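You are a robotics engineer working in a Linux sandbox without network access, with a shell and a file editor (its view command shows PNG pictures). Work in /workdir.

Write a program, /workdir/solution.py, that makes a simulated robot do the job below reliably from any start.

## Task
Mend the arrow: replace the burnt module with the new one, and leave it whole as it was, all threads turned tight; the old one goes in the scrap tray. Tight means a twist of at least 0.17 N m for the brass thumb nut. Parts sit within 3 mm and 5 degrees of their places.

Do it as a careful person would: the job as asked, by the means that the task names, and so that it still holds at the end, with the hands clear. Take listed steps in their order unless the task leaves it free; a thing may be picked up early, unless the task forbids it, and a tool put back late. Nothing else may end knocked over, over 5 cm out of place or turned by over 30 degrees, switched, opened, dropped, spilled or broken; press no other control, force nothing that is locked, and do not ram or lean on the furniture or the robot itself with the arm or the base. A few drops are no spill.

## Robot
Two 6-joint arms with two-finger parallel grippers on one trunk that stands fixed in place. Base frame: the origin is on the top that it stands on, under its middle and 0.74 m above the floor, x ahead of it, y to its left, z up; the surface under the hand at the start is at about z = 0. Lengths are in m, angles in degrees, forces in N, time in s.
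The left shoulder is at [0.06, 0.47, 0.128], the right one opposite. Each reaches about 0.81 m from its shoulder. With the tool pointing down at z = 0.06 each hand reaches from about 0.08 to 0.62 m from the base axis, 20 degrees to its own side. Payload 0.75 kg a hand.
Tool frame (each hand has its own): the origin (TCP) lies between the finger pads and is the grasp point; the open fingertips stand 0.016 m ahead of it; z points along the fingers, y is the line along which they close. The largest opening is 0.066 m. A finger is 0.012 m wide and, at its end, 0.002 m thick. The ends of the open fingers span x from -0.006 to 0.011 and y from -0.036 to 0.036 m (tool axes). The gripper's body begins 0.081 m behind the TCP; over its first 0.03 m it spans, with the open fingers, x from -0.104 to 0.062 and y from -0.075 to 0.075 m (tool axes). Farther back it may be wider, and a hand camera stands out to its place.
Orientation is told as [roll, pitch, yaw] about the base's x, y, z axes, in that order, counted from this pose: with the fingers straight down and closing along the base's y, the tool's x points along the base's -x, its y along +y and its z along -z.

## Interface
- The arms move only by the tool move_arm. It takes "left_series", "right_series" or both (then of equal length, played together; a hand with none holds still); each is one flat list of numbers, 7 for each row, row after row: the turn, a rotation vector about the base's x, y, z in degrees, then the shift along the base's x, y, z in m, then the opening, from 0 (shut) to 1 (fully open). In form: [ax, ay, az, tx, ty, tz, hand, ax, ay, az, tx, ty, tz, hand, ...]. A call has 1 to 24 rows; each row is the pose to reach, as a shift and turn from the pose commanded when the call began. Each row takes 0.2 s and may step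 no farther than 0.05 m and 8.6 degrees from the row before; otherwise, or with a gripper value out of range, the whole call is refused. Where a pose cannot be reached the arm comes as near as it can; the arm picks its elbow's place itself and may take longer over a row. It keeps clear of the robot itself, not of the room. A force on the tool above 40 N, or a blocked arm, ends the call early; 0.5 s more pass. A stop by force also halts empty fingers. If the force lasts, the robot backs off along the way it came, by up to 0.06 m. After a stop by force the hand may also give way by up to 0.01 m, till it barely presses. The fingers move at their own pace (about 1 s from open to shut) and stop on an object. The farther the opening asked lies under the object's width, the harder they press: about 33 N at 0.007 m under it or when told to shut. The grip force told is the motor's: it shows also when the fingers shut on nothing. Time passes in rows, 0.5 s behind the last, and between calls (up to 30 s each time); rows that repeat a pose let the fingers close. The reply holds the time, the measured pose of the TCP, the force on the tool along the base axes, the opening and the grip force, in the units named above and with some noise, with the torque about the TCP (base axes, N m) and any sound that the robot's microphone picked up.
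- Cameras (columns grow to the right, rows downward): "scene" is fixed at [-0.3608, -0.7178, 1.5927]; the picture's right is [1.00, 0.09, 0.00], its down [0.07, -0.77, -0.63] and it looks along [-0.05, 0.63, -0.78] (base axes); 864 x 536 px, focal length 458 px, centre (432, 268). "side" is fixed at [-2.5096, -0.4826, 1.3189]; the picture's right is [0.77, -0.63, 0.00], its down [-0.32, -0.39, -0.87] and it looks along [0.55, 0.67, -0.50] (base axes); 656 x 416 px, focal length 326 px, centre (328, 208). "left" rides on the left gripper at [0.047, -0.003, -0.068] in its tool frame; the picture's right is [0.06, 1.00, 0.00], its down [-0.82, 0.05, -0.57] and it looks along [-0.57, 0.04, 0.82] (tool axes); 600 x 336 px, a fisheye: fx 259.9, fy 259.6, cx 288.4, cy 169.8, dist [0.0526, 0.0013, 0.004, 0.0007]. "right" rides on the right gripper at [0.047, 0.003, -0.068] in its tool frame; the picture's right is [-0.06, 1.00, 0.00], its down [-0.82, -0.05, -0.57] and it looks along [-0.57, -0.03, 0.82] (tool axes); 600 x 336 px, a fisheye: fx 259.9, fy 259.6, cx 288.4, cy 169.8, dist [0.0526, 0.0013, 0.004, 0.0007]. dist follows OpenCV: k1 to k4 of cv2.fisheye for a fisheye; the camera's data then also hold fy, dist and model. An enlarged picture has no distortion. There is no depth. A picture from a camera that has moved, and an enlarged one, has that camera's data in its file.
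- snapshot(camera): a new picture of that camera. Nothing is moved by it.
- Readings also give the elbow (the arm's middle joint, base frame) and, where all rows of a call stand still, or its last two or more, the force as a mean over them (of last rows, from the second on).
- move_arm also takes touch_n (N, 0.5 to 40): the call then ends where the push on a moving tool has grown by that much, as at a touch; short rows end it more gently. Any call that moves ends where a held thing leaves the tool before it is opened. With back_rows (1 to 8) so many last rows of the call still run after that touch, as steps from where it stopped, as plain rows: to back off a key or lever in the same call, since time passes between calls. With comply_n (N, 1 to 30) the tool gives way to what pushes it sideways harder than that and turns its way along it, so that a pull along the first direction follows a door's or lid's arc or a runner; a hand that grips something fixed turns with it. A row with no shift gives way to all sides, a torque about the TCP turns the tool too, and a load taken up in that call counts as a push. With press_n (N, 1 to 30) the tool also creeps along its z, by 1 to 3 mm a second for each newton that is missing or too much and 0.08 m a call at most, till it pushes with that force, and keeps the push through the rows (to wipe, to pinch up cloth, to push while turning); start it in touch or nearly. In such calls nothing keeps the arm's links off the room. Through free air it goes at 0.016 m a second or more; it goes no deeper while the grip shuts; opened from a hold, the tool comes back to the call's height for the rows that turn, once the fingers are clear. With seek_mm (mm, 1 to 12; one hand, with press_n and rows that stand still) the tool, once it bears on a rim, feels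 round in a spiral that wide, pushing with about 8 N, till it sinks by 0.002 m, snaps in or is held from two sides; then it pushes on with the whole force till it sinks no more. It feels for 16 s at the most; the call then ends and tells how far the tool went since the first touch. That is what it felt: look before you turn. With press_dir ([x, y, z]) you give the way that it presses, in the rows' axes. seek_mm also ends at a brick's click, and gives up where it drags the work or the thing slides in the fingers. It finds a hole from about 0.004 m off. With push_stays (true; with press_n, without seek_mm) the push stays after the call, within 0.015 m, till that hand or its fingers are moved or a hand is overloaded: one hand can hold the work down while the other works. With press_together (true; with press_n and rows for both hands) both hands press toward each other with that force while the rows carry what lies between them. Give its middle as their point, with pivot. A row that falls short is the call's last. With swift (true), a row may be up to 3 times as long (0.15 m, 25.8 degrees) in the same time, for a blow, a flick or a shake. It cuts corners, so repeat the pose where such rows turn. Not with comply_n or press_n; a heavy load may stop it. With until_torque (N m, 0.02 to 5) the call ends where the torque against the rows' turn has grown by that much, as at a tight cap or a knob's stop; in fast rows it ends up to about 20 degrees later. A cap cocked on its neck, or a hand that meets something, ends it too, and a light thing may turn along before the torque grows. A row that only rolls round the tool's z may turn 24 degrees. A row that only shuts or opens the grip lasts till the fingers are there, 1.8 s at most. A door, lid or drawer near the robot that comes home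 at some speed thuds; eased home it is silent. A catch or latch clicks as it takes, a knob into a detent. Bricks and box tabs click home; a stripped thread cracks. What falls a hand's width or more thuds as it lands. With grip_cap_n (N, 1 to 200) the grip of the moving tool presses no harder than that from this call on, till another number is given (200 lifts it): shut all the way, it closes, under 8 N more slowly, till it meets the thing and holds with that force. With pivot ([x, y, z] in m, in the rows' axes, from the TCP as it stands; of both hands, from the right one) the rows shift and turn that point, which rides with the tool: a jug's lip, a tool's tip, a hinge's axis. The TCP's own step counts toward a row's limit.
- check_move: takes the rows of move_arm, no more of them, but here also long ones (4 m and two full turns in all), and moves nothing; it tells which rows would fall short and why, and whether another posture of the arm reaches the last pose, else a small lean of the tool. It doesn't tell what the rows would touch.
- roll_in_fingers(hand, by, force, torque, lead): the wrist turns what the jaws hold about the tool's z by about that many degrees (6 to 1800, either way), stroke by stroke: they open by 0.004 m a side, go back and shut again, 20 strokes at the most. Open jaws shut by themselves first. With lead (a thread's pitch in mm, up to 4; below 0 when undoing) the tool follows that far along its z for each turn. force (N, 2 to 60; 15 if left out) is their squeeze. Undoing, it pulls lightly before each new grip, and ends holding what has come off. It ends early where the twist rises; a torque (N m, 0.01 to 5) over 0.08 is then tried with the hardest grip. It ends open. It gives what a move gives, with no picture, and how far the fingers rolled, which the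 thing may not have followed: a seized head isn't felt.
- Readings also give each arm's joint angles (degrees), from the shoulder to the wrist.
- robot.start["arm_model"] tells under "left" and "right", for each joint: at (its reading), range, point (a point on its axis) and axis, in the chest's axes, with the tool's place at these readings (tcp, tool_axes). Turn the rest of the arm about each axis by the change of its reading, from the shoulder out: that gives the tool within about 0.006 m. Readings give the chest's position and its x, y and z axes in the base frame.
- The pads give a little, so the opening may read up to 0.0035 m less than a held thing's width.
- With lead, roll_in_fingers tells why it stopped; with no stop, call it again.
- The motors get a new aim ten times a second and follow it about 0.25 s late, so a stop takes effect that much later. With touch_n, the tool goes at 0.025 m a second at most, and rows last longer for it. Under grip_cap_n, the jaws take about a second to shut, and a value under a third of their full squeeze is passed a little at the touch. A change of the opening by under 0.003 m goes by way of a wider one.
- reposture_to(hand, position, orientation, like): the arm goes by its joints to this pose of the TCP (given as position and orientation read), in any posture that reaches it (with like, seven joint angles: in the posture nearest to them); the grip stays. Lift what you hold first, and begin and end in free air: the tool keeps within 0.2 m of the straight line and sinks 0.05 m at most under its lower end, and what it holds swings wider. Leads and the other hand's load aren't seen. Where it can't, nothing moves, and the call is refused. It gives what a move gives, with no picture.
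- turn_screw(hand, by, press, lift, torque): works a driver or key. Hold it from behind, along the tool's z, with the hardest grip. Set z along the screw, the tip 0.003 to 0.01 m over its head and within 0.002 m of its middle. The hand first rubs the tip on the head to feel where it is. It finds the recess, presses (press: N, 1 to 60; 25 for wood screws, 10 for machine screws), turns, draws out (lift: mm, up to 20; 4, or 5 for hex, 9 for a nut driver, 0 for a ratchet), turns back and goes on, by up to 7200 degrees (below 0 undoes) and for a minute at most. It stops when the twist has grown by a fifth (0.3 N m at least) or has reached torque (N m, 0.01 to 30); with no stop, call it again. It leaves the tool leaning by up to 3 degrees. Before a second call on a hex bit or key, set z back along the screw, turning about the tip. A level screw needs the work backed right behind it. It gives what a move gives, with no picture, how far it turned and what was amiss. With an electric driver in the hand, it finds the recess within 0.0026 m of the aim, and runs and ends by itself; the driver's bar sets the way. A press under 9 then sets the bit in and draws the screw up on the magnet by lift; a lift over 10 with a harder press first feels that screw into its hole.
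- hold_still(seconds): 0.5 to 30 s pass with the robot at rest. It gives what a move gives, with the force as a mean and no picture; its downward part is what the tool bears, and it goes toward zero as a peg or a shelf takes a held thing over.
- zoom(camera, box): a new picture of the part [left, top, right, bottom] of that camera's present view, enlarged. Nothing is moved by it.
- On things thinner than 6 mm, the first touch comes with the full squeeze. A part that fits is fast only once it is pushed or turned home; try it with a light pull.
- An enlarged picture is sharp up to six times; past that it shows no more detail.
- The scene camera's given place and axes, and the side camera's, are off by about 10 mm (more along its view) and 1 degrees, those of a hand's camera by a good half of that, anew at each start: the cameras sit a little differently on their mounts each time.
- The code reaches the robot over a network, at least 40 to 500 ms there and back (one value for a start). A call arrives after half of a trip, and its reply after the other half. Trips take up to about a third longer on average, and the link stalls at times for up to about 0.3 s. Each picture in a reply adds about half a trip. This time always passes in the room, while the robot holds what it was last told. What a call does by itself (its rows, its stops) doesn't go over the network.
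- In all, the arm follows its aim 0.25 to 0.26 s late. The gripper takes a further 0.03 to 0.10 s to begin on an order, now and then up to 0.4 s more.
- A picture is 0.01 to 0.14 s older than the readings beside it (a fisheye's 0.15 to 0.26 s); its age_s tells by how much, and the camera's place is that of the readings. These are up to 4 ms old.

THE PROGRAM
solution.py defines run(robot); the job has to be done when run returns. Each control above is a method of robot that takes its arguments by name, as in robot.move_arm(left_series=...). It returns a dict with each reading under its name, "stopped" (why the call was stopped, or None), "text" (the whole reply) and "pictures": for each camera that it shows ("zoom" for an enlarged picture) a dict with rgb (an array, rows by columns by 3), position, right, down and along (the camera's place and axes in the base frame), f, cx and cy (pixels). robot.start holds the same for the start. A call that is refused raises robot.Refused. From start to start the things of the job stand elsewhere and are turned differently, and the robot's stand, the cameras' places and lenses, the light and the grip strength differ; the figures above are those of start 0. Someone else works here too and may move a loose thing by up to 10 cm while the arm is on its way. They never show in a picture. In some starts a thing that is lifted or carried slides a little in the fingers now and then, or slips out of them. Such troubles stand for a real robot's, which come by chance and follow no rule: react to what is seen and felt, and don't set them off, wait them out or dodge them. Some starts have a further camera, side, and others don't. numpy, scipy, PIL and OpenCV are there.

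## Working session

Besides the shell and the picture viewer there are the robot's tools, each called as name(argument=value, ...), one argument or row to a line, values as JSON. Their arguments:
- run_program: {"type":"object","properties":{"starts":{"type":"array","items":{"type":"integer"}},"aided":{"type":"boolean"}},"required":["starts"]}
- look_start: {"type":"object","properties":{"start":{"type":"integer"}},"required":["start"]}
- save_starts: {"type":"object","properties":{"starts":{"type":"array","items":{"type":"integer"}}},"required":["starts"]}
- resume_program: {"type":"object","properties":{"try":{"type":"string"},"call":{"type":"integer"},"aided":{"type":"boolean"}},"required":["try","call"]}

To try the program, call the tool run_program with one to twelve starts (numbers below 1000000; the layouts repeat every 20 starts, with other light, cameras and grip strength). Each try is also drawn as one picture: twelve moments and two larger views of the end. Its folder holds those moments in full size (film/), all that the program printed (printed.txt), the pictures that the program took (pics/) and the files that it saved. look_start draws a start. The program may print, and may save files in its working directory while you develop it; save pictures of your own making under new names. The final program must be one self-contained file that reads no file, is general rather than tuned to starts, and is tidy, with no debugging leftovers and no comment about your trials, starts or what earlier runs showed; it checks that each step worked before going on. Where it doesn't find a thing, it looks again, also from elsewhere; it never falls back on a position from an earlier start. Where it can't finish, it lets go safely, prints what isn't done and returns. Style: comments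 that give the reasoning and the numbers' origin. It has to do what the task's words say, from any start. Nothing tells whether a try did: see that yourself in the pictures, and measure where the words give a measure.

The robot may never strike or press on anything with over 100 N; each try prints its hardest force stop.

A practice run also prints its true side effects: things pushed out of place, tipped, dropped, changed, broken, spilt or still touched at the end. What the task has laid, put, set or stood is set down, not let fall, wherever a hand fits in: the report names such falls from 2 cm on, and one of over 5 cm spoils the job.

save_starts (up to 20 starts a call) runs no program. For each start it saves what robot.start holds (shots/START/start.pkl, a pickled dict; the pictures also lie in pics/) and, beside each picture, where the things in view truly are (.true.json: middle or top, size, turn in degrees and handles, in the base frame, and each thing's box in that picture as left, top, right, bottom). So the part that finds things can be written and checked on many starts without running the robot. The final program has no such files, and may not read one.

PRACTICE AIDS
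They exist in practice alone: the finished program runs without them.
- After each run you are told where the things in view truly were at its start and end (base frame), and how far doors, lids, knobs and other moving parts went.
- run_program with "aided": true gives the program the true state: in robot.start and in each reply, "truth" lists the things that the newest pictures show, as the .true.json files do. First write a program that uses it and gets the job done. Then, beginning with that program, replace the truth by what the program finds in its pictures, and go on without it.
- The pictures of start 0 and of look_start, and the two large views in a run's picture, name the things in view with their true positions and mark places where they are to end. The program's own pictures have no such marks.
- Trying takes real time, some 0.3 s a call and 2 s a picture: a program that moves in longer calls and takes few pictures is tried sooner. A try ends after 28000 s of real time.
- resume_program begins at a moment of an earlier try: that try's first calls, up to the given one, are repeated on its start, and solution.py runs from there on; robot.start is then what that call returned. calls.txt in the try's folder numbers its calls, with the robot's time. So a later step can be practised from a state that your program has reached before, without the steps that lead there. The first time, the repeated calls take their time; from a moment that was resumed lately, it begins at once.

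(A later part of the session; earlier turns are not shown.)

run_program(
  starts=[702,710,711,712,713,715,716,717,719,701,703,707],
)

```text
start 702: the program ran to its end; ended at 838 s after 448 calls; force stops 0; side effects: none; picture: runs/053_start702/film.png
truly, at the start (base frame, m): arrow sign board middle [0.275, 0.147, 0.024], turned -102.0 degrees; grey hood middle [0.259, 0.074, 0.026], turned -102.0 degrees; new module middle [0.257, -0.024, 0.01], turned -171.0 degrees; brass thumb nut middle [0.235, 0.079, 0.047], turned -102.0 degrees; scrap tray top [0.345, -0.115, 0.004], turned -90.0 degrees; scrap tray middle [0.345, -0.115, 0.012], turned -90.0 degrees; arrow sign leaflet middle [0.538, 0.051, 0.133], turned -96.0 degrees; blue neon vee middle [0.295, -0.315, 0.008], turned -86.0 degrees; orange neon curl middle [0.392, -0.34, 0.008], turned -98.0 degrees; long blue neon stroke middle [0.195, -0.315, 0.008], turned -93.0 degrees; yellow neon reel middle [0.545, 0.405, 0.018], turned -138.0 degrees
truly, at the end (base frame, m): arrow sign board middle [0.266, 0.148, 0.024], turned -106.0 degrees; grey hood middle [0.246, 0.075, 0.026], turned -106.0 degrees; new module middle [0.26, 0.071, 0.022], turned -106.0 degrees; brass thumb nut middle [0.222, 0.082, 0.047], turned -137.0 degrees; burnt module middle [0.346, -0.117, 0.014], turned 57.0 degrees; scrap tray top [0.345, -0.115, 0.004], turned -90.0 degrees; marked clear plate middle [0.27, -0.53, 0.005], turned -90.0 degrees; blue neon vee middle [0.295, -0.315, 0.008], turned -86.0 degrees; long blue neon stroke middle [0.195, -0.315, 0.008], turned -93.0 degrees; orange neon curl middle [0.392, -0.34, 0.008], turned -98.0 degrees; orange neon arc middle [0.225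, 0.714, 0.008], turned -180.0 degrees; cocktail sign leaflet middle [0.569, -0.53, 0.133], turned -90.0 degrees; gel glue bottle middle [0.385, -0.725, 0.061], turned -90.0 degrees; yellow neon reel middle [0.545, 0.405, 0.018], turned -138.0 degrees; scrap tray middle [0.345, -0.115, 0.012], turned -90.0 degrees
The arrow is mended.

start 710: the program ran to its end; ended at 862 s after 467 calls; force stops 0; side effects: none; picture: runs/053_start710/film.png
truly, at the start (base frame, m): arrow sign board middle [0.176, 0.138, 0.024], turned -68.0 degrees; grey hood middle [0.204, 0.068, 0.026], turned -68.0 degrees; new module middle [0.152, -0.118, 0.01], turned -10.0 degrees; brass thumb nut middle [0.181, 0.059, 0.047], turned -68.0 degrees; scrap tray top [0.295, -0.137, 0.004], turned 99.0 degrees; scrap tray middle [0.295, -0.137, 0.012], turned 99.0 degrees; arrow sign leaflet middle [0.554, 0.008, 0.133], turned -93.0 degrees; blue neon vee middle [0.295, -0.315, 0.008], turned -86.0 degrees; orange neon curl middle [0.392, -0.34, 0.008], turned -98.0 degrees; long blue neon stroke middle [0.195, -0.315, 0.008], turned -93.0 degrees; yellow neon reel middle [0.545, 0.405, 0.018], turned -138.0 degrees
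truly, at the end (base frame, m): arrow sign board middle [0.174, 0.14, 0.024], turned -70.0 degrees; grey hood middle [0.2, 0.07, 0.026], turned -70.0 degrees; new module middle [0.213, 0.075, 0.022], turned -70.0 degrees; brass thumb nut middle [0.176, 0.061, 0.047], turned -164.0 degrees; burnt module middle [0.295, -0.141, 0.014], turned 52.0 degrees; scrap tray top [0.295, -0.137, 0.004], turned 99.0 degrees; marked clear plate middle [0.27, -0.53, 0.005], turned -90.0 degrees; blue neon vee middle [0.295, -0.315, 0.008], turned -86.0 degrees; long blue neon stroke middle [0.195, -0.315, 0.008], turned -93.0 degrees; orange neon curl middle [0.392, -0.34, 0.008], turned -98.0 degrees; cocktail sign leaflet middle [0.569, -0.53, 0.133], turned -90.0 degrees; orange neon arc middle [0.225, 0.714, 0.008], turned -180.0 degrees; yellow neon reel middle [0.545, 0.405, 0.018], turned -138.0 degrees; scrap tray middle [0.295, -0.137, 0.012], turned 99.0 degrees; white neon leg middle [0.273, 0.83, 0.008], turned -93.0 degrees; orange neon reel middle [0.575, 0.69, 0.018], turned -138.0 degrees
The arrow is mended.

start 711: the program ran to its end; ended at 949 s after 491 calls; force stops 0; side effects: none; picture: runs/053_start711/film.png
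truly, at the start (base frame, m): arrow sign board middle [0.313, 0.122, 0.024], turned -88.0 degrees; grey hood middle [0.315, 0.047, 0.026], turned -88.0 degrees; new module middle [0.39, -0.087, 0.01], turned -34.0 degrees; brass thumb nut middle [0.29, 0.046, 0.047], turned -88.0 degrees; scrap tray top [0.221, -0.164, 0.004], turned 69.0 degrees; scrap tray middle [0.221, -0.164, 0.012], turned 69.0 degrees; arrow sign leaflet middle [0.547, 0.015, 0.133], turned -87.0 degrees; blue neon vee middle [0.295, -0.315, 0.008], turned -86.0 degrees; orange neon curl middle [0.392, -0.34, 0.008], turned -98.0 degrees; long blue neon stroke middle [0.195, -0.315, 0.008], turned -93.0 degrees; yellow neon reel middle [0.545, 0.405, 0.018], turned -138.0 degrees
truly, at the end (base frame, m): arrow sign board middle [0.311, 0.12, 0.024], turned -88.0 degrees; grey hood middle [0.314, 0.045, 0.026], turned -88.0 degrees; new module middle [0.328, 0.045, 0.022], turned -88.0 degrees; brass thumb nut middle [0.288, 0.044, 0.047], turned 144.0 degrees; burnt module middle [0.229, -0.173, 0.014], turned 32.0 degrees; scrap tray top [0.221, -0.164, 0.004], turned 69.0 degrees; marked clear plate middle [0.27, -0.53, 0.005], turned -90.0 degrees; blue neon vee middle [0.295, -0.315, 0.008], turned -86.0 degrees; long blue neon stroke middle [0.195, -0.315, 0.008], turned -93.0 degrees; orange neon curl middle [0.392, -0.34, 0.008], turned -98.0 degrees; cocktail sign leaflet middle [0.569, -0.53, 0.133], turned -90.0 degrees; orange neon arc middle [0.225, 0.714, 0.008], turned -180.0 degrees; yellow neon reel middle [0.545, 0.405, 0.018], turned -138.0 degrees; scrap tray middle [0.221, -0.164, 0.012], turned 69.0 degrees; white neon leg middle [0.273, 0.83, 0.008], turned -93.0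 degrees
The arrow is mended.

start 712: the program ran to its end; ended at 1204 s after 540 calls; force stops 0; side effects: none; picture: runs/053_start712/film.png
truly, at the start (base frame, m): arrow sign board middle [0.192, 0.084, 0.024], turned -54.0 degrees; grey hood middle [0.236, 0.023, 0.026], turned -54.0 degrees; new module middle [0.297, -0.16, 0.01], turned -135.0 degrees; brass thumb nut middle [0.216, 0.008, 0.047], turned -54.0 degrees; scrap tray top [0.395, -0.065, 0.004], turned -90.0 degrees; blue neon vee middle [0.344, -0.265, 0.008], turned -86.0 degrees; scrap tray middle [0.395, -0.065, 0.012], turned -90.0 degrees; long blue neon stroke middle [0.245, -0.265, 0.008], turned -93.0 degrees; orange neon curl middle [0.441, -0.29, 0.008], turned -98.0 degrees; arrow sign leaflet middle [0.574, 0.088, 0.133], turned -87.0 degrees; marked clear plate middle [0.32, -0.48, 0.005], turned -90.0 degrees
truly, at the end (base frame, m): arrow sign board middle [0.189, 0.086, 0.024], turned -57.0 degrees; grey hood middle [0.23, 0.024, 0.026], turned -57.0 degrees; new module middle [0.242, 0.032, 0.022], turned -56.0 degrees; brass thumb nut middle [0.209, 0.01, 0.047], turned 72.0 degrees; burnt module middle [0.398, -0.068, 0.014], turned -95.0 degrees; scrap tray top [0.395, -0.065, 0.004], turned -90.0 degrees; marked clear plate middle [0.32, -0.48, 0.005], turned -90.0 degrees; long blue neon stroke middle [0.245, -0.265, 0.008], turned -93.0 degrees; blue neon vee middle [0.344, -0.265, 0.008], turned -86.0 degrees; orange neon curl middle [0.441, -0.29, 0.008], turned -98.0 degrees; cocktail sign leaflet middle [0.619, -0.48, 0.133], turned -90.0 degrees; orange neon arc middle [0.275, 0.764, 0.008], turned 180.0 degrees; yellow neon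 reel middle [0.595, 0.455, 0.018], turned -138.0 degrees
Trying again: the hood has not gone all the way down.
The arrow is mended.

start 713: the program ran to its end; ended at 1193 s after 535 calls; force stops 0; side effects: none; picture: runs/053_start713/film.png
truly, at the start (base frame, m): arrow sign board middle [0.178, 0.097, 0.024], turned -83.0 degrees; grey hood middle [0.187, 0.022, 0.026], turned -83.0 degrees; new module middle [0.212, -0.09, 0.01], turned -100.0 degrees; brass thumb nut middle [0.162, 0.019, 0.047], turned -83.0 degrees; scrap tray top [0.369, -0.019, 0.004], turned -95.0 degrees; scrap tray middle [0.369, -0.019, 0.012], turned -95.0 degrees; arrow sign leaflet middle [0.543, 0.035, 0.133], turned -93.0 degrees; blue neon vee middle [0.295, -0.315, 0.008], turned -86.0 degrees; orange neon curl middle [0.392, -0.34, 0.008], turned -98.0 degrees; long blue neon stroke middle [0.195, -0.315, 0.008], turned -93.0 degrees; yellow neon reel middle [0.545, 0.405, 0.018], turned -138.0 degrees
truly, at the end (base frame, m): arrow sign board middle [0.173, 0.092, 0.024], turned -86.0 degrees; grey hood middle [0.179, 0.018, 0.026], turned -86.0 degrees; new module middle [0.193, 0.019, 0.022], turned -86.0 degrees; brass thumb nut middle [0.154, 0.016, 0.047], turned -154.0 degrees; burnt module middle [0.369, -0.019, 0.014], turned 77.0 degrees; scrap tray top [0.369, -0.019, 0.004], turned -95.0 degrees; marked clear plate middle [0.27, -0.53, 0.005], turned -90.0 degrees; blue neon vee middle [0.295, -0.315, 0.008], turned -86.0 degrees; long blue neon stroke middle [0.195, -0.315, 0.008], turned -93.0 degrees; orange neon curl middle [0.392, -0.34, 0.008], turned -98.0 degrees; orange neon arc middle [0.225, 0.714, 0.008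], turned -180.0 degrees; cocktail sign leaflet middle [0.569, -0.53, 0.133], turned -90.0 degrees; yellow neon reel middle [0.545, 0.405, 0.018], turned -138.0 degrees
Trying again: the hood has not gone all the way down.
Trying again: the hood has not gone all the way down.
The arrow is mended.

start 715: the program ran to its end; ended at 814 s after 332 calls; force stops 0; side effects: none; picture: runs/053_start715/film.png
truly, at the start (base frame, m): arrow sign board middle [0.153, 0.023, 0.024], turned -92.0 degrees; grey hood middle [0.151, -0.052, 0.026], turned -92.0 degrees; new module middle [0.369, 0.169, 0.01], turned -3.0 degrees; scrap tray top [0.345, -0.115, 0.004], turned -90.0 degrees; scrap tray middle [0.345, -0.115, 0.012], turned -90.0 degrees; arrow sign leaflet middle [0.539, -0.041, 0.133], turned -89.0 degrees; orange neon curl middle [0.391, -0.34, 0.008], turned -98.0 degrees; blue neon vee middle [0.294, -0.315, 0.008], turned -86.0 degrees; long blue neon stroke middle [0.195, -0.315, 0.008], turned -93.0 degrees; yellow neon reel middle [0.545, 0.405, 0.018], turned -138.0 degrees; cocktail sign leaflet middle [0.569, -0.53, 0.133], turned -90.0 degrees; marked clear plate middle [0.27, -0.53, 0.005], turned -90.0 degrees
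truly, at the end (base frame, m): arrow sign board middle [0.151, 0.025, 0.024], turned -93.0 degrees; grey hood middle [0.147, -0.05, 0.026], turned -93.0 degrees; new module middle [0.369, 0.169, 0.01], turned -3.0 degrees; brass thumb nut middle [0.336, 0.044, 0.007], turned -110.0 degrees; scrap tray top [0.345, -0.115, 0.004], turned -90.0 degrees; marked clear plate middle [0.27, -0.53, 0.005], turned -90.0 degrees; blue neon vee middle [0.294, -0.315, 0.008], turned -86.0 degrees; long blue neon stroke middle [0.195, -0.315, 0.008], turned -93.0 degrees; orange neon curl middle [0.391, -0.34, 0.008], turned -98.0 degrees; orange neon arc middle [0.225, 0.714, 0.008], turned 180.0 degrees; gel glue bottle middle [0.385, -0.725, 0.061], turned -90.0 degrees; cocktail sign leaflet middle [0.569, -0.53, 0.133], turned -90.0 degrees; yellow neon reel middle [0.545, 0.405, 0.018], turned -138.0 degrees; scrap tray middle [0.345, -0.115, 0.012], turned -90.0 degrees
Trying again: the thumb nut slipped out of the fingers.
Trying again: the thumb nut slipped out of the fingers.
Trying again: the thumb nut was moved.
Trying again: the thumb nut was moved.
Trying again: the thumb nut was moved.
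Trying again: the thumb nut was moved.
Trying again: the thumb nut was moved.
Trying again: the thumb nut was moved.
Trying again: the thumb nut was moved.
Stopped: the thumb nut was moved. Not done: taking off the thumb nut; taking off the hood; putting the burnt module in the scrap tray; fitting the new module; putting the hood back; tightening the thumb nut; clearing the hands.

start 716: the program ran to its end; ended at 838 s after 428 calls; force stops 0; side effects: none; picture: runs/053_start716/film.png
truly, at the start (base frame, m): arrow sign board middle [0.227, 0.157, 0.024], turned -63.0 degrees; grey hood middle [0.261, 0.09, 0.026], turned -63.0 degrees; new module middle [0.163, -0.119, 0.01], turned 80.0 degrees; brass thumb nut middle [0.239, 0.079, 0.047], turned -63.0 degrees; scrap tray top [0.276, -0.152, 0.004], turned 82.0 degrees; scrap tray middle [0.276, -0.152, 0.012], turned 82.0 degrees; arrow sign leaflet middle [0.571, -0.008, 0.133], turned -90.0 degrees; yellow neon reel middle [0.545, 0.405, 0.018], turned -138.0 degrees; blue neon vee middle [0.295, -0.315, 0.008], turned -86.0 degrees; orange neon curl middle [0.392, -0.34, 0.008], turned -98.0 degrees; long blue neon stroke middle [0.195, -0.315, 0.008], turned -93.0 degrees
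truly, at the end (base frame, m): arrow sign board middle [0.224, 0.155, 0.024], turned -64.0 degrees; grey hood middle [0.258, 0.088, 0.026], turned -64.0 degrees; brass thumb nut middle [0.235, 0.077, 0.047], turned 108.0 degrees; burnt module middle [0.276, -0.156, 0.014], turned 38.0 degrees; scrap tray top [0.276, -0.152, 0.004], turned 82.0 degrees; marked clear plate middle [0.27, -0.53, 0.005], turned -90.0 degrees; blue neon vee middle [0.295, -0.315, 0.008], turned -86.0 degrees; long blue neon stroke middle [0.195, -0.315, 0.008], turned -93.0 degrees; orange neon curl middle [0.392, -0.34, 0.008], turned -98.0 degrees; orange neon arc middle [0.225, 0.714, 0.008], turned -180.0 degrees; gel glue bottle middle [0.385, -0.725, 0.061], turned -90.0 degrees; cocktail sign leaflet middle [0.569, -0.53, 0.133], turned -90.0 degrees; yellow neon reel middle [0.545, 0.405, 0.018], turned -138.0 degrees; scrap tray middle [0.276, -0.152, 0.012], turned 82.0 degrees; white neon leg middle [0.273, 0.83, 0.008], turned -93.0 degrees
The arrow is mended.

start 717: the program ran to its end; ended at 585 s after 323 calls; force stops 0; side effects: none; picture: runs/053_start717/film.png
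truly, at the start (base frame, m): arrow sign board middle [0.382, 0.149, 0.024], turned -61.0 degrees; grey hood middle [0.418, 0.083, 0.026], turned -61.0 degrees; new module middle [0.162, 0.103, 0.01], turned 90.0 degrees; brass thumb nut middle [0.396, 0.071, 0.047], turned -61.0 degrees; scrap tray top [0.278, -0.088, 0.004], turned 125.0 degrees; scrap tray middle [0.278, -0.088, 0.012], turned 125.0 degrees; blue neon vee middle [0.345, -0.265, 0.008], turned -86.0 degrees; long blue neon stroke middle [0.245, -0.265, 0.008], turned -93.0 degrees; orange neon curl middle [0.442, -0.29, 0.008], turned -98.0 degrees; arrow sign leaflet middle [0.62, 0.114, 0.133], turned -91.0 degrees
truly, at the end (base frame, m): arrow sign board middle [0.378, 0.146, 0.024], turned -62.0 degrees; grey hood middle [0.414, 0.08, 0.026], turned -62.0 degrees; new module middle [0.162, 0.103, 0.01], turned 90.0 degrees; brass thumb nut middle [0.393, 0.065, 0.053], turned 91.0 degrees; scrap tray top [0.278, -0.088, 0.004], turned 125.0 degrees; marked clear plate middle [0.32, -0.48, 0.005], turned -90.0 degrees; long blue neon stroke middle [0.245, -0.265, 0.008], turned -93.0 degrees; blue neon vee middle [0.345, -0.265, 0.008], turned -86.0 degrees; gel glue bottle middle [0.435, -0.675, 0.061], turned -90.0 degrees; orange neon curl middle [0.442, -0.29, 0.008], turned -98.0 degrees; cocktail sign leaflet middle [0.619, -0.48, 0.133], turned -90.0 degrees; orange neon arc middle [0.275, 0.765, 0.008], turned -180.0 degrees; yellow neon reel middle [0.595, 0.455, 0.018], turned -138.0 degrees; scrap tray middle [0.278, -0.088, 0.012], turned 125.0 degrees
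Trying again: the thumb nut does not show on the stud.
Trying again: the thumb nut does not show on the stud.
Trying again: the thumb nut does not show on the stud.
Trying again: the thumb nut does not show on the stud.
Trying again: the thumb nut does not show on the stud.
Trying again: the thumb nut does not show on the stud.
Trying again: the thumb nut does not show on the stud.
Trying again: the thumb nut does not show on the stud.
Trying again: the thumb nut does not show on the stud.
Stopped: the thumb nut does not show on the stud. Not done: taking off the thumb nut; taking off the hood; putting the burnt module in the scrap tray; fitting the new module; putting the hood back; tightening the thumb nut; clearing the hands.

start 719: the program ran to its end; ended at 1090 s after 510 calls; force stops 0; side effects: none; picture: runs/053_start719/film.png
truly, at the start (base frame, m): arrow sign board middle [0.192, 0.071, 0.024], turned -106.0 degrees; grey hood middle [0.171, -0.001, 0.026], turned -106.0 degrees; new module middle [0.337, 0.062, 0.01], turned 46.0 degrees; brass thumb nut middle [0.147, 0.006, 0.047], turned -106.0 degrees; scrap tray top [0.395, -0.065, 0.004], turned -90.0 degrees; scrap tray middle [0.395, -0.065, 0.012], turned -90.0 degrees; blue neon vee middle [0.345, -0.265, 0.008], turned -86.0 degrees; long blue neon stroke middle [0.245, -0.265, 0.008], turned -93.0 degrees; orange neon curl middle [0.442, -0.29, 0.008], turned -98.0 degrees; arrow sign leaflet middle [0.586, 0.083, 0.133], turned -83.0 degrees; yellow neon reel middle [0.595, 0.455, 0.018], turned -138.0 degrees; marked clear plate middle [0.32, -0.48, 0.005], turned -90.0 degrees
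truly, at the end (base frame, m): arrow sign board middle [0.187, 0.076, 0.024], turned -110.0 degrees; grey hood middle [0.161, 0.006, 0.026], turned -110.0 degrees; new module middle [0.175, 0.001, 0.022], turned -110.0 degrees; brass thumb nut middle [0.138, 0.015, 0.047], turned -155.0 degrees; burnt module middle [0.396, -0.067, 0.014], turned -127.0 degrees; scrap tray top [0.395, -0.065, 0.004], turned -90.0 degrees; marked clear plate middle [0.32, -0.48, 0.005], turned -90.0 degrees; long blue neon stroke middle [0.245, -0.265, 0.008], turned -93.0 degrees; blue neon vee middle [0.345, -0.265, 0.008], turned -86.0 degrees; orange neon curl middle [0.442, -0.29, 0.008], turned -98.0 degrees; cocktail sign leaflet middle [0.619, -0.48, 0.133], turned -90.0 degrees; orange neon arc middle [0.275, 0.765, 0.008], turned -180.0 degrees; yellow neon reel middle [0.595, 0.455, 0.018], turned -138.0 degrees
The arrow is mended.

start 701: the program ran to its end; ended at 814 s after 416 calls; force stops 0; side effects: none; picture: runs/053_start701/film.png
truly, at the start (base frame, m): arrow sign board middle [0.234, 0.134, 0.024], turned -128.0 degrees; grey hood middle [0.188, 0.075, 0.026], turned -128.0 degrees; new module middle [0.175, -0.145, 0.01], turned -141.0 degrees; brass thumb nut middle [0.168, 0.09, 0.047], turned -128.0 degrees; scrap tray top [0.345, -0.115, 0.004], turned -90.0 degrees; scrap tray middle [0.345, -0.115, 0.012], turned -90.0 degrees; arrow sign leaflet middle [0.517, 0.038, 0.133], turned -89.0 degrees; blue neon vee middle [0.294, -0.315, 0.008], turned -86.0 degrees; orange neon curl middle [0.391, -0.34, 0.008], turned -98.0 degrees; long blue neon stroke middle [0.195, -0.315, 0.008], turned -93.0 degrees; yellow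 neon reel middle [0.545, 0.405, 0.018], turned -138.0 degrees
truly, at the end (base frame, m): arrow sign board middle [0.233, 0.136, 0.024], turned -129.0 degrees; grey hood middle [0.187, 0.078, 0.026], turned -129.0 degrees; new module middle [0.198, 0.068, 0.022], turned -129.0 degrees; brass thumb nut middle [0.167, 0.093, 0.047], turned -169.0 degrees; burnt module middle [0.348, -0.115, 0.014], turned -108.0 degrees; scrap tray top [0.345, -0.115, 0.004], turned -90.0 degrees; marked clear plate middle [0.27, -0.53, 0.005], turned -90.0 degrees; blue neon vee middle [0.294, -0.315, 0.008], turned -86.0 degrees; long blue neon stroke middle [0.195, -0.315, 0.008], turned -93.0 degrees; orange neon curl middle [0.391, -0.34, 0.008], turned -98.0 degrees; orange neon arc middle [0.225, 0.714, 0.008], turned 180.0 degrees; cocktail sign leaflet middle [0.569, -0.53, 0.133], turned -90.0 degrees; yellow neon reel middle [0.545, 0.405, 0.018], turned -138.0 degrees; scrap tray middle [0.345, -0.115, 0.012], turned -90.0 degrees; white neon leg middle [0.273, 0.83, 0.008], turned -93.0 degrees
The arrow is mended.

start 703: the program ran to its end; ended at 968 s after 476 calls; force stops 0; side effects: none; picture: runs/053_start703/film.png
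truly, at the start (base frame, m): arrow sign board middle [0.318, 0.133, 0.024], turned -135.0 degrees; grey hood middle [0.266, 0.079, 0.026], turned -135.0 degrees; new module middle [0.174, -0.166, 0.01], turned -113.0 degrees; brass thumb nut middle [0.248, 0.097, 0.047], turned -135.0 degrees; scrap tray top [0.345, -0.115, 0.004], turned -90.0 degrees; scrap tray middle [0.345, -0.115, 0.012], turned -90.0 degrees; blue neon vee middle [0.294, -0.315, 0.008], turned -86.0 degrees; arrow sign leaflet middle [0.567, 0.018, 0.133], turned -91.0 degrees; orange neon curl middle [0.391, -0.34, 0.008], turned -98.0 degrees; long blue neon stroke middle [0.195, -0.315, 0.008], turned -93.0 degrees; yellow neon reel middle [0.545, 0.405, 0.018], turned -138.0 degrees
truly, at the end (base frame, m): arrow sign board middle [0.316, 0.133, 0.024], turned -136.0 degrees; grey hood middle [0.262, 0.081, 0.026], turned -136.0 degrees; brass thumb nut middle [0.244, 0.099, 0.047], turned -152.0 degrees; burnt module middle [0.343, -0.115, 0.014], turned 66.0 degrees; scrap tray top [0.345, -0.115, 0.004], turned -90.0 degrees; marked clear plate middle [0.27, -0.53, 0.005], turned -90.0 degrees; blue neon vee middle [0.294, -0.315, 0.008], turned -86.0 degrees; long blue neon stroke middle [0.195, -0.315, 0.008], turned -93.0 degrees; orange neon curl middle [0.391, -0.34, 0.008], turned -98.0 degrees; cocktail sign leaflet middle [0.569, -0.53, 0.133], turned -90.0 degrees; orange neon arc middle [0.225, 0.714, 0.008], turned 180.0 degrees; gel glue bottle middle [0.385, -0.725, 0.061], turned -90.0 degrees; yellow neon reel middle [0.545, 0.405, 0.018], turned -138.0 degrees; scrap tray middle [0.345, -0.115, 0.012], turned -90.0 degrees; white neon leg middle [0.273, 0.83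, 0.008], turned -93.0 degrees; orange neon reel middle [0.575, 0.69, 0.018], turned -138.0 degrees
Trying again: the new module stands on the socket's rim.
The arrow is mended.

start 707: the program ran to its end; ended at 833 s after 433 calls; force stops 0; side effects: none; picture: runs/053_start707/film.png
truly, at the start (base frame, m): arrow sign board middle [0.219, 0.109, 0.024], turned -87.0 degrees; grey hood middle [0.224, 0.034, 0.026], turned -87.0 degrees; new module middle [0.241, -0.153, 0.01], turned -173.0 degrees; brass thumb nut middle [0.199, 0.033, 0.047], turned -87.0 degrees; scrap tray top [0.399, 0.165, 0.004], turned 128.0 degrees; scrap tray middle [0.399, 0.165, 0.012], turned 128.0 degrees; blue neon vee middle [0.345, -0.315, 0.008], turned -86.0 degrees; long blue neon stroke middle [0.245, -0.315, 0.008], turned -93.0 degrees; arrow sign leaflet middle [0.611, 0.031, 0.133], turned -93.0 degrees; orange neon curl middle [0.442, -0.34, 0.008], turned -98.0 degrees; yellow neon reel middle [0.595, 0.405, 0.018], turned -138.0 degrees
truly, at the end (base frame, m): arrow sign board middle [0.213, 0.112, 0.024], turned -89.0 degrees; grey hood middle [0.215, 0.037, 0.026], turned -89.0 degrees; new module middle [0.229, 0.038, 0.022], turned -89.0 degrees; brass thumb nut middle [0.189, 0.037, 0.047], turned -157.0 degrees; burnt module middle [0.4, 0.165, 0.014], turned 133.0 degrees; scrap tray top [0.399, 0.165, 0.004], turned 128.0 degrees; marked clear plate middle [0.32, -0.53, 0.005], turned -90.0 degrees; long blue neon stroke middle [0.245, -0.315, 0.008], turned -93.0 degrees; blue neon vee middle [0.345, -0.315, 0.008], turned -86.0 degrees; orange neon curl middle [0.442, -0.34, 0.008], turned -98.0 degrees; orange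 neon arc middle [0.275, 0.715, 0.008], turned -180.0 degrees; scrap tray middle [0.399, 0.165, 0.012], turned 128.0 degrees; cocktail sign leaflet middle [0.619, -0.53, 0.133], turned -90.0 degrees; yellow neon reel middle [0.595, 0.405, 0.018], turned -138.0 degrees; white neon leg middle [0.323, 0.83, 0.008], turned -93.0 degrees
The arrow is mended.
```

```bash
cd /workdir/dev; sed -n '/CHECKPOINT 0/,$p' ../runs/053_start717/trace.txt | grep -v "settle" | cut -c1-200 | head -120
```

```text
[52] CHECKPOINT 0 survey 
[52] ===== undo_nut
[53]   fit#42 sign 0.97/206 (386.9,149.1,-0.6,y-60.5,t0.2) d=[ 4.47  1.62 -0.58 -0.19  0.14 -0.15] s=1.0 
[54] travel left (402.3,71.7,110.0,y-0.2,t0.0) miss [-1.25  1.9  -1.44  0.29 -0.23  0.41] q [52. 37. 59. -7. 85. 50.] sag [ 0.11 -0.19 -1.14 -0.   -0.68  0.15] 
[55]   fit#43 sign 0.97/316 (383.0,147.9,0.8,y-60.3,t0.5) d=[-3.93 -1.17  0.84  0.43 -0.24  0.15] s=0.2 
[55] FOUND thumb nut (398.3,70.1,40.3,y-60.3,t0.5) back 0.524 
[55] stroke [-145.  145.] 
[57] travel left (397.9,69.8,90.3,y165.0,t0.5) miss [ 1.92 -1.9  -0.75 -0.   -0.07  0.12] q [  53.   38.   60.   -7.   82. -145.] sag [ 0.11 -0.83 -0.15  0.05 -0.99  0.03] 
[58]   fit#44 sign 0.92/233 (382.6,147.2,0.3,y-60.4,t0.3) d=[-0.44 -0.63  0.26 -0.01 -0.31 -0.06] s=0.3 
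[60]   fit#45 sign 0.92/220 (382.4,147.1,0.1,y-60.4,t0.4) d=[-0.17 -0.2   0.14 -0.04 -0.37  0.03] s=0.2 
[63]   fit#46 sign 0.82/151 (382.5,146.9,0.5,y-60.5,t0.3) d=[ 0.17 -0.19  0.51 -0.08 -0.28 -0.11] s=0.2 
[66]   fit#47 sign 0.81/151 (382.5,146.9,0.5,y-60.4,t0.3) d=[ 0.06  0.03  0.46 -0.04 -0.31  0.02] s=0.2 
[66]   fit#48 thumb nut 0.91/73 (397.6,69.6,40.6,y-60.4,t0.3) d=[ 0.1   0.28 -0.02 -0.08  0.09 -0.  ] s=0.4 
[66]   off_seat thumb nut [-0.19  0.22 -0.02 -0.11 -0.02 -0.  ] 
[69] GRIP thumb nut left 0.0234 (397.5,70.1,62.2,y165.5,t0.6) 
[69]   nut height -0.02 board (382.5,146.9,0.5,y-60.4,t0.3) 
[70]   press left 5 -> (397.8,70.0,62.2,y165.5,t0.7) F [ 2.8 -1.8 12.7] other [ 0.2  1.2 -0.1] 
[71]   roll 40 -> (397.9,69.5,62.2,y-154.8,t1.0) J6 -104.9 lead 0.21 F [-1.8  4.   9.1] T [ 0.06 -0.1  -0.14] op 0.0234 
[73]   roll 250 -> (398.2,70.3,62.3,y94.8,t0.9) J6 144.7 lead 0.32 F [-0.3  0.5  6.2] T [ 0.2  -0.11 -0.13] op 0.0234 
[78]   fit#49 sign 0.80/148 (382.8,146.8,0.4,y-60.3,t0.4) d=[ 0.31 -0.15  0.4  -0.06 -0.34  0.15] s=0.2 
[78]   fit#50 thumb nut 0.89/71 (398.1,69.6,41.3,y-60.3,t0.2) d=[ 0.07  0.33  0.78 -0.02  0.12 -0.  ] s=0.4 
[78]   off_seat thumb nut [-0.25  0.23  0.78 -0.12  0.04 -0.  ] 
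[88] GRIP thumb nut left 0.0241 (397.9,69.7,63.7,y165.9,t0.9) 
[88]   nut height 0.76 board (382.8,146.8,0.4,y-60.3,t0.4) 
[89]   roll 289 -> (398.1,70.1,64.1,y94.5,t0.8) J6 144.4 lead 0.45 F [ 4.4 -5.   5.5] T [ 0.23 -0.13 -0.08] op 0.0241 
[94]   fit#51 sign 0.92/177 (382.8,146.5,0.7,y-60.3,t0.4) d=[ 0.05 -0.21  0.71  0.06 -0.38  0.04] s=0.2 
[94]   fit#52 thumb nut 0.88/70 (398.1,69.6,42.5,y-60.3,t0.3) d=[ 0.04  0.58  1.   -0.09  0.06 -0.  ] s=0.4 
[94]   off_seat thumb nut [-0.49  0.33  1.   -0.1  -0.05 -0.  ] 
[98] GRIP thumb nut left 0.0238 (397.6,69.5,62.0,y165.4,t0.5) 
[98]   nut height 1.76 board (382.8,146.5,0.7,y-60.3,t0.4) 
[99]   roll 290 -> (398.0,69.6,62.7,y94.7,t0.6) J6 144.5 lead 0.36 F [0.5 1.  1.9] T [ 0.04 -0.08 -0.12] op 0.0238 
[104]   fit#53 sign 0.82/151 (382.7,146.7,0.4,y-60.4,t0.4) d=[-0.11  0.19  0.37 -0.07 -0.35 -0.13] s=0.2 
[104]   fit#54 thumb nut 0.90/72 (397.8,69.6,42.9,y-60.4,t0.3) d=[ 0.03  0.34  0.56 -0.04  0.08 -0.  ] s=0.4 
[104]   off_seat thumb nut [-0.28  0.2   0.56 -0.09  0.01 -0.  ] 
[110] GRIP thumb nut left 0.0238 (397.3,70.0,64.8,y165.3,t0.6) 
[110]   nut height 2.32 board (382.7,146.7,0.4,y-60.4,t0.4) 
[111]   roll 290 -> (397.0,69.4,65.9,y94.5,t0.5) J6 144.4 lead 0.41 F [ 2.3 -3.6 -0.4] T [ 0.08 -0.09 -0.14] op 0.0234 
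[116]   fit#55 sign 0.79/155 (381.9,146.8,0.6,y-60.6,t0.4) d=[-0.75  0.1   0.58 -0.05 -0.36 -0.23] s=0.2 
[116]   fit#56 thumb nut 0.86/69 (396.7,69.5,43.9,y-60.6,t0.3) d=[ 0.09  0.28  0.84 -0.06  0.07 -0.  ] s=0.4 
[116]   off_seat thumb nut [-0.19  0.22  0.84 -0.09 -0.01 -0.  ] 
[118] GRIP thumb nut left 0.0241 (396.4,69.7,64.8,y165.8,t0.2) 
[118]   nut height 3.17 board (381.9,146.8,0.6,y-60.6,t0.4) 
[119]   roll 289 -> (396.2,70.6,65.5,y94.6,t0.0) J6 144.4 lead 0.35 F [ 1.6 -2.3  6.5] T [ 0.1   0.   -0.16] op 0.0241 
[124]   fit#57 sign 0.88/162 (381.7,147.0,0.4,y-60.7,t0.5) d=[-0.18  0.19  0.41  0.1  -0.45 -0.1 ] s=0.2 
[124]   fit#58 thumb nut 0.88/70 (396.2,70.0,44.5,y-60.7,t0.4) d=[-0.    0.72  0.98 -0.16  0.03 -0.  ] s=0.4 
[124]   off_seat thumb nut [-0.63  0.36  0.97 -0.1  -0.13 -0.  ] 
[133] GRIP thumb nut left 0.0234 (396.5,70.1,67.2,y164.8,t0.2) 
[133]   nut height 4.14 board (381.7,147.0,0.4,y-60.7,t0.5) 
[134]   roll 290 -> (395.6,68.2,67.8,y94.6,t0.7) J6 144.5 lead 0.52 F [  9.5 -11.1   0.6] T [ 0.04  0.12 -0.1 ] op 0.0234 
[139]   fit#59 sign 0.83/161 (380.6,146.3,0.4,y-61.0,t0.4) d=[-1.05 -0.77  0.4  -0.09 -0.35 -0.28] s=0.2 
[139]   fit#60 thumb nut 0.91/73 (394.8,68.9,45.3,y-61.0,t0.3) d=[ 0.02  0.28  0.53 -0.02  0.08 -0.  ] s=0.4 
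[139]   off_seat thumb nut [-0.24  0.16  0.53 -0.08  0.02  0.  ] 
[146] GRIP thumb nut left 0.0238 (394.4,69.2,68.0,y164.9,t0.9) 
[146]   nut height 4.67 board (380.6,146.3,0.4,y-61.0,t0.4) 
[147]   roll 290 -> (394.6,68.9,69.4,y95.0,t0.9) J6 144.7 lead 0.48 F [-1.2  1.1 -0.3] T [ 0.05 -0.15 -0.12] op 0.0238 
[152]   fit#61 sign 0.83/160 (379.6,145.0,0.6,y-61.0,t0.4) d=[-0.94 -1.26  0.6  -0.06 -0.35 -0.01] s=0.2 
[152]   fit#62 thumb nut 0.89/71 (393.7,67.6,46.2,y-61.0,t0.3) d=[-0.07  0.23  0.73 -0.03  0.04 -0.  ] s=0.4 
[152]   off_seat thumb nut [-0.24  0.05  0.73 -0.05 -0.01 -0.  ] 
[157] GRIP thumb nut left 0.0241 (392.2,67.1,67.5,y164.7,t0.6) 
[157]   nut height 5.40 board (379.6,145.0,0.6,y-61.0,t0.4) 
[158]   roll 289 -> (393.9,65.1,70.5,y93.9,t0.9) J6 144.6 lead 0.45 F [ 1.6 -2.4 -2.4] T [ 0.1   0.03 -0.09] op 0.0241 
[163]   fit#63 sign 0.80/156 (379.0,144.3,0.2,y-61.1,t0.4) d=[-0.59 -0.72  0.25 -0.41 -0.13 -0.13] s=0.2 
[163]   off_seat thumb nut None 
[163] Trying again: the thumb nut does not show on the stud.
[164] RECOVER None 
[165] travel left (393.1,66.9,110.0,y164.2,t0.0) miss [-0.26  0.58 -0.85  0.2   0.04  0.15] q [  53.   37.   59.   -6.   85. -145.] sag [-0.02 -1.17 -0.02  0.13 -0.96  0.21] 
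[166]   fit#65 thumb nut 0.62/50 (392.8,63.7,41.0,y-57.8,t0.1) d=[-0.3  -3.2   0.19 -0.08  0.02  3.4 ] s=1.2 
[166]   fit#66 thumb nut 0.90/73 (393.8,64.1,45.2,y-64.8,t9.4) d=[ 0.71 -2.84  4.4   3.78  8.59 -3.24] s=1.0 
[166] FOUND thumb nut (393.8,64.1,45.2,y-64.8,t9.4) back 0.524 
[167] travel left (394.9,63.6,110.0,y164.3,t0.0) miss [-0.16  0.87  3.29 -0.29 -0.23  0.02] q [  53.   37.   58.   -6.   85. -145.] sag [ 0.03 -0.57 -0.44  0.13 -0.77  0.24] 
[168]   fit#67 sign 0.90/245 (379.4,144.3,0.1,y-61.1,t0.4) d=[ 0.41  0.02  0.14 -0.35 -0.12  0.01] s=0.3 
[168] FOUND thumb nut (393.6,66.9,45.0,y-61.1,t0.4) back 0.524 
[168] stroke [-145.  145.] 
[169] travel left (393.4,67.3,95.0,y164.8,t0.3) miss [ 0.74 -3.08  5.48 -0.27 -0.2  -0.15] q [  53.   37.   60.   -6.   82. -145.] sag [-0.11 -0.81  1.03  0.1  -1.66  0.25] 
[170]   fit#68 sign 0.90/230 (378.9,144.4,0.4,y-61.1,t0.3) d=[-0.4  -0.01  0.35 -0.28 -0.06  0.04] s=0.3 
[174]   fit#69 sign 0.91/209 (379.2,144.4,0.4,y-61.1,t0.4) d=[ 0.25 -0.01  0.37 -0.33 -0.15 -0.02] s=0.2 
[179]   fit#70 sign 0.78/145 (379.0,144.6,0.4,y-61.2,t0.3) d=[-0.17  0.14  0.43 -0.31 -0.11 -0.04] s=0.2 
[184]   fit#71 sign 0.80/149 (378.9,144.3,0.3,y-61.1,t0.3) d=[-0.12 -0.25  0.33 -0.33 -0.1   0.04] s=0.2 
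[184]   off_seat thumb nut None 
[184] Trying again: the thumb nut does not show on the stud.
[185] RECOVER None 
[186] travel left (393.1,66.9,110.0,y164.8,t0.0) miss [-0.06 -1.31  1.19 -0.4   0.03 -0.07] q [  53.   36.   59.   -6.   84. -145.] sag [-0.11 -1.17  0.   -0.16 -0.74  0.23] 
[187]   fit#73 thumb nut 0.62/50 (392.6,63.8,40.8,y-58.4,t0.1) d=[-0.51 -3.05  0.04 -0.08  0.01  2.73] s=1.2 
[187]   fit#74 thumb nut 0.69/55 (393.4,63.8,40.6,y-60.9,t7.7) d=[ 0.26 -3.07 -0.14 -0.13 -7.69  0.44] s=1.6 
[187]   fit#75 thumb nut 0.62/49 (392.6,63.8,40.8,y-74.1,t0.0) d=[ -0.54  -3.08   0.    -0.02   0.   -12.97] s=1.2 
[187]   fit#76 thumb nut 0.81/66 (394.7,64.5,46.2,y-72.5,t7.9) d=[  1.61  -2.42   5.4    5.31   5.82 -11.17] s=1.3 
[187] FOUND thumb nut (394.7,64.5,46.2,y-72.5,t7.9) back 0.524 
[188] travel left (395.4,63.8,110.0,y164.7,t0.0) miss [ 0.64  0.92  0.64  0.06 -0.19  0.05] q [  53.   37.   57.   -7.   85. -145.] sag [-0.06 -1.01 -0.16  0.02 -0.66  0.23] 
[189]   fit#77 sign 0.88/236 (378.9,144.7,0.4,y-61.2,t0.3) d=[ 0.06  0.38  0.35 -0.31  0.   -0.08] s=0.3 
[189] FOUND thumb nut (393.2,67.2,46.1,y-61.2,t0.3) back 0.524 
[189] stroke [-145.  145.] 
[190] travel left (393.1,67.6,96.1,y164.8,t0.3) miss [ 0.34 -0.62  0.46  0.14 -0.23  0.  ] q [  53.   37.   61.   -6.   82. -145.] sag [-0.18 -1.13  0.13  0.29 -0.79  0.08] 
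[191]   fit#78 sign 0.90/225 (379.1,144.5,0.3,y-61.1,t0.4) d=[ 0.21 -0.24  0.33 -0.32 -0.15  0.06] s=0.3 
[194]   fit#79 sign 0.85/196 (379.0,144.5,0.5,y-61.1,t0.3) d=[-0.08 -0.11  0.52 -0.29 -0.1   0.03] s=0.3 
[204]   fit#80 sign 0.92/168 (379.0,144.2,0.6,y-61.1,t0.2) d=[ 0.02 -0.33  0.61 -0.19 -0.05 -0.02] s=0.2 
[207]   fit#81 sign 0.91/166 (379.1,144.2,0.5,y-61.1,t0.3) d=[ 0.1   0.01  0.51 -0.27 -0.14 -0.02] s=0.2 
[207]   off_seat thumb nut None 
[207] Trying again: the thumb nut does not show on the stud.
[208] RECOVER None 
[209] travel left (393.3,66.7,110.0,y164.9,t0.0) miss [-1.24  0.62 -2.95  0.24  0.06 -0.25] q [  53.   37.   59.   -6.   84. -145.] sag [-0.1  -0.91 -1.09  0.25 -0.04  0.16] 
[210]   fit#83 thumb nut 0.61/49 (392.7,63.7,41.0,y-58.1,t0.1) d=[-0.57 -3.    0.04 -0.08  0.01  3.02] s=1.1 
[210]   fit#84 thumb nut 0.84/68 (393.9,64.2,45.1,y-64.0,t9.2) d=[ 0.58 -2.52  4.2   4.58  7.93 -2.54] s=1.0 
[210] FOUND thumb nut (393.9,64.2,45.1,y-64.0,t9.2) back 0.524 
[211] travel left (394.8,63.6,110.0,y164.7,t0.0) miss [-0.2  -0.42  4.5  -0.25 -0.2   0.03] q [  53.   37.   57.   -6.   86. -145.] sag [-0.1  -0.59 -0.79  0.25 -0.34  0.09] 
[212]   fit#85 sign 0.89/233 (379.1,144.6,0.0,y-61.1,t0.3) d=[-0.03  0.42  0.03 -0.34 -0.05 -0.01] s=0.3 
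[212] FOUND thumb nut (393.3,67.1,44.7,y-61.1,t0.3) back 0.524 
[212] stroke [-145.  145.] 
[213] travel left (393.2,67.5,94.7,y164.8,t0.3) miss [-0.1  -2.8   1.94 -0.07  0.09 -0.05] q [  53.   37.   60.   -6.   82. -145.] sag [-0.26 -1.04  0.38  0.13 -1.06 -0.01] 
[214]   fit#86 sign 0.91/217 (379.0,144.6,0.2,y-61.2,t0.3) d=[-0.08 -0.07  0.23 -0.31 -0.05 -0.03] s=0.3 
[216]   fit#87 sign 0.84/196 (379.3,144.5,0.5,y-61.2,t0.3) d=[ 0.27 -0.12  0.52 -0.31 -0.13  0.01] s=0.3 
[222]   fit#88 sign 0.88/157 (378.5,143.9,0.7,y-60.6,t0.4) d=[-0.77 -0.62  0.71 -0.26  0.29  0.6 ] s=0.3 
[225]   fit#89 sign 0.89/162 (379.0,144.2,0.4,y-61.1,t0.2) d=[ 0.48  0.2   0.36 -0.22 -0.11 -0.5 ] s=0.2 
[225]   off_seat thumb nut None 
[225] Trying again: the thumb nut does not show on the stud.
[226] RECOVER None 
[227] travel left (393.3,66.6,110.0,y165.2,t0.0) miss [-0.01  0.22  1.91 -0.04 -0.24 -0.15] q [  53.   36.   59.   -7.   85. -145.] sag [-0.08 -0.94 -0.09  0.04 -0.65 -0.08] 
[228]   fit#91 thumb nut 0.59/47 (392.7,63.6,40.9,y-58.0,t0.1) d=[-0.65 -3.01  0.22 -0.08  0.02  3.07] s=1.2 
[228]   fit#92 thumb nut 0.80/65 (393.9,63.9,45.4,y-64.9,t8.7) d=[ 0.57 -2.67  4.76  3.48  8.01 -3.5 ] s=1.0 
[228] FOUND thumb nut (393.9,63.9,45.4,y-64.9,t8.7) back 0.524 
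[229] travel left (394.8,63.5,110.0,y165.0,t0.0) miss [-0.53  0.65  0.76  0.36  0.07 -0.11] q [  53.   37.   57.   -7.   86. -145.] sag [-0.08 -1.    0.16  0.21 -1.17 -0.05] 
```

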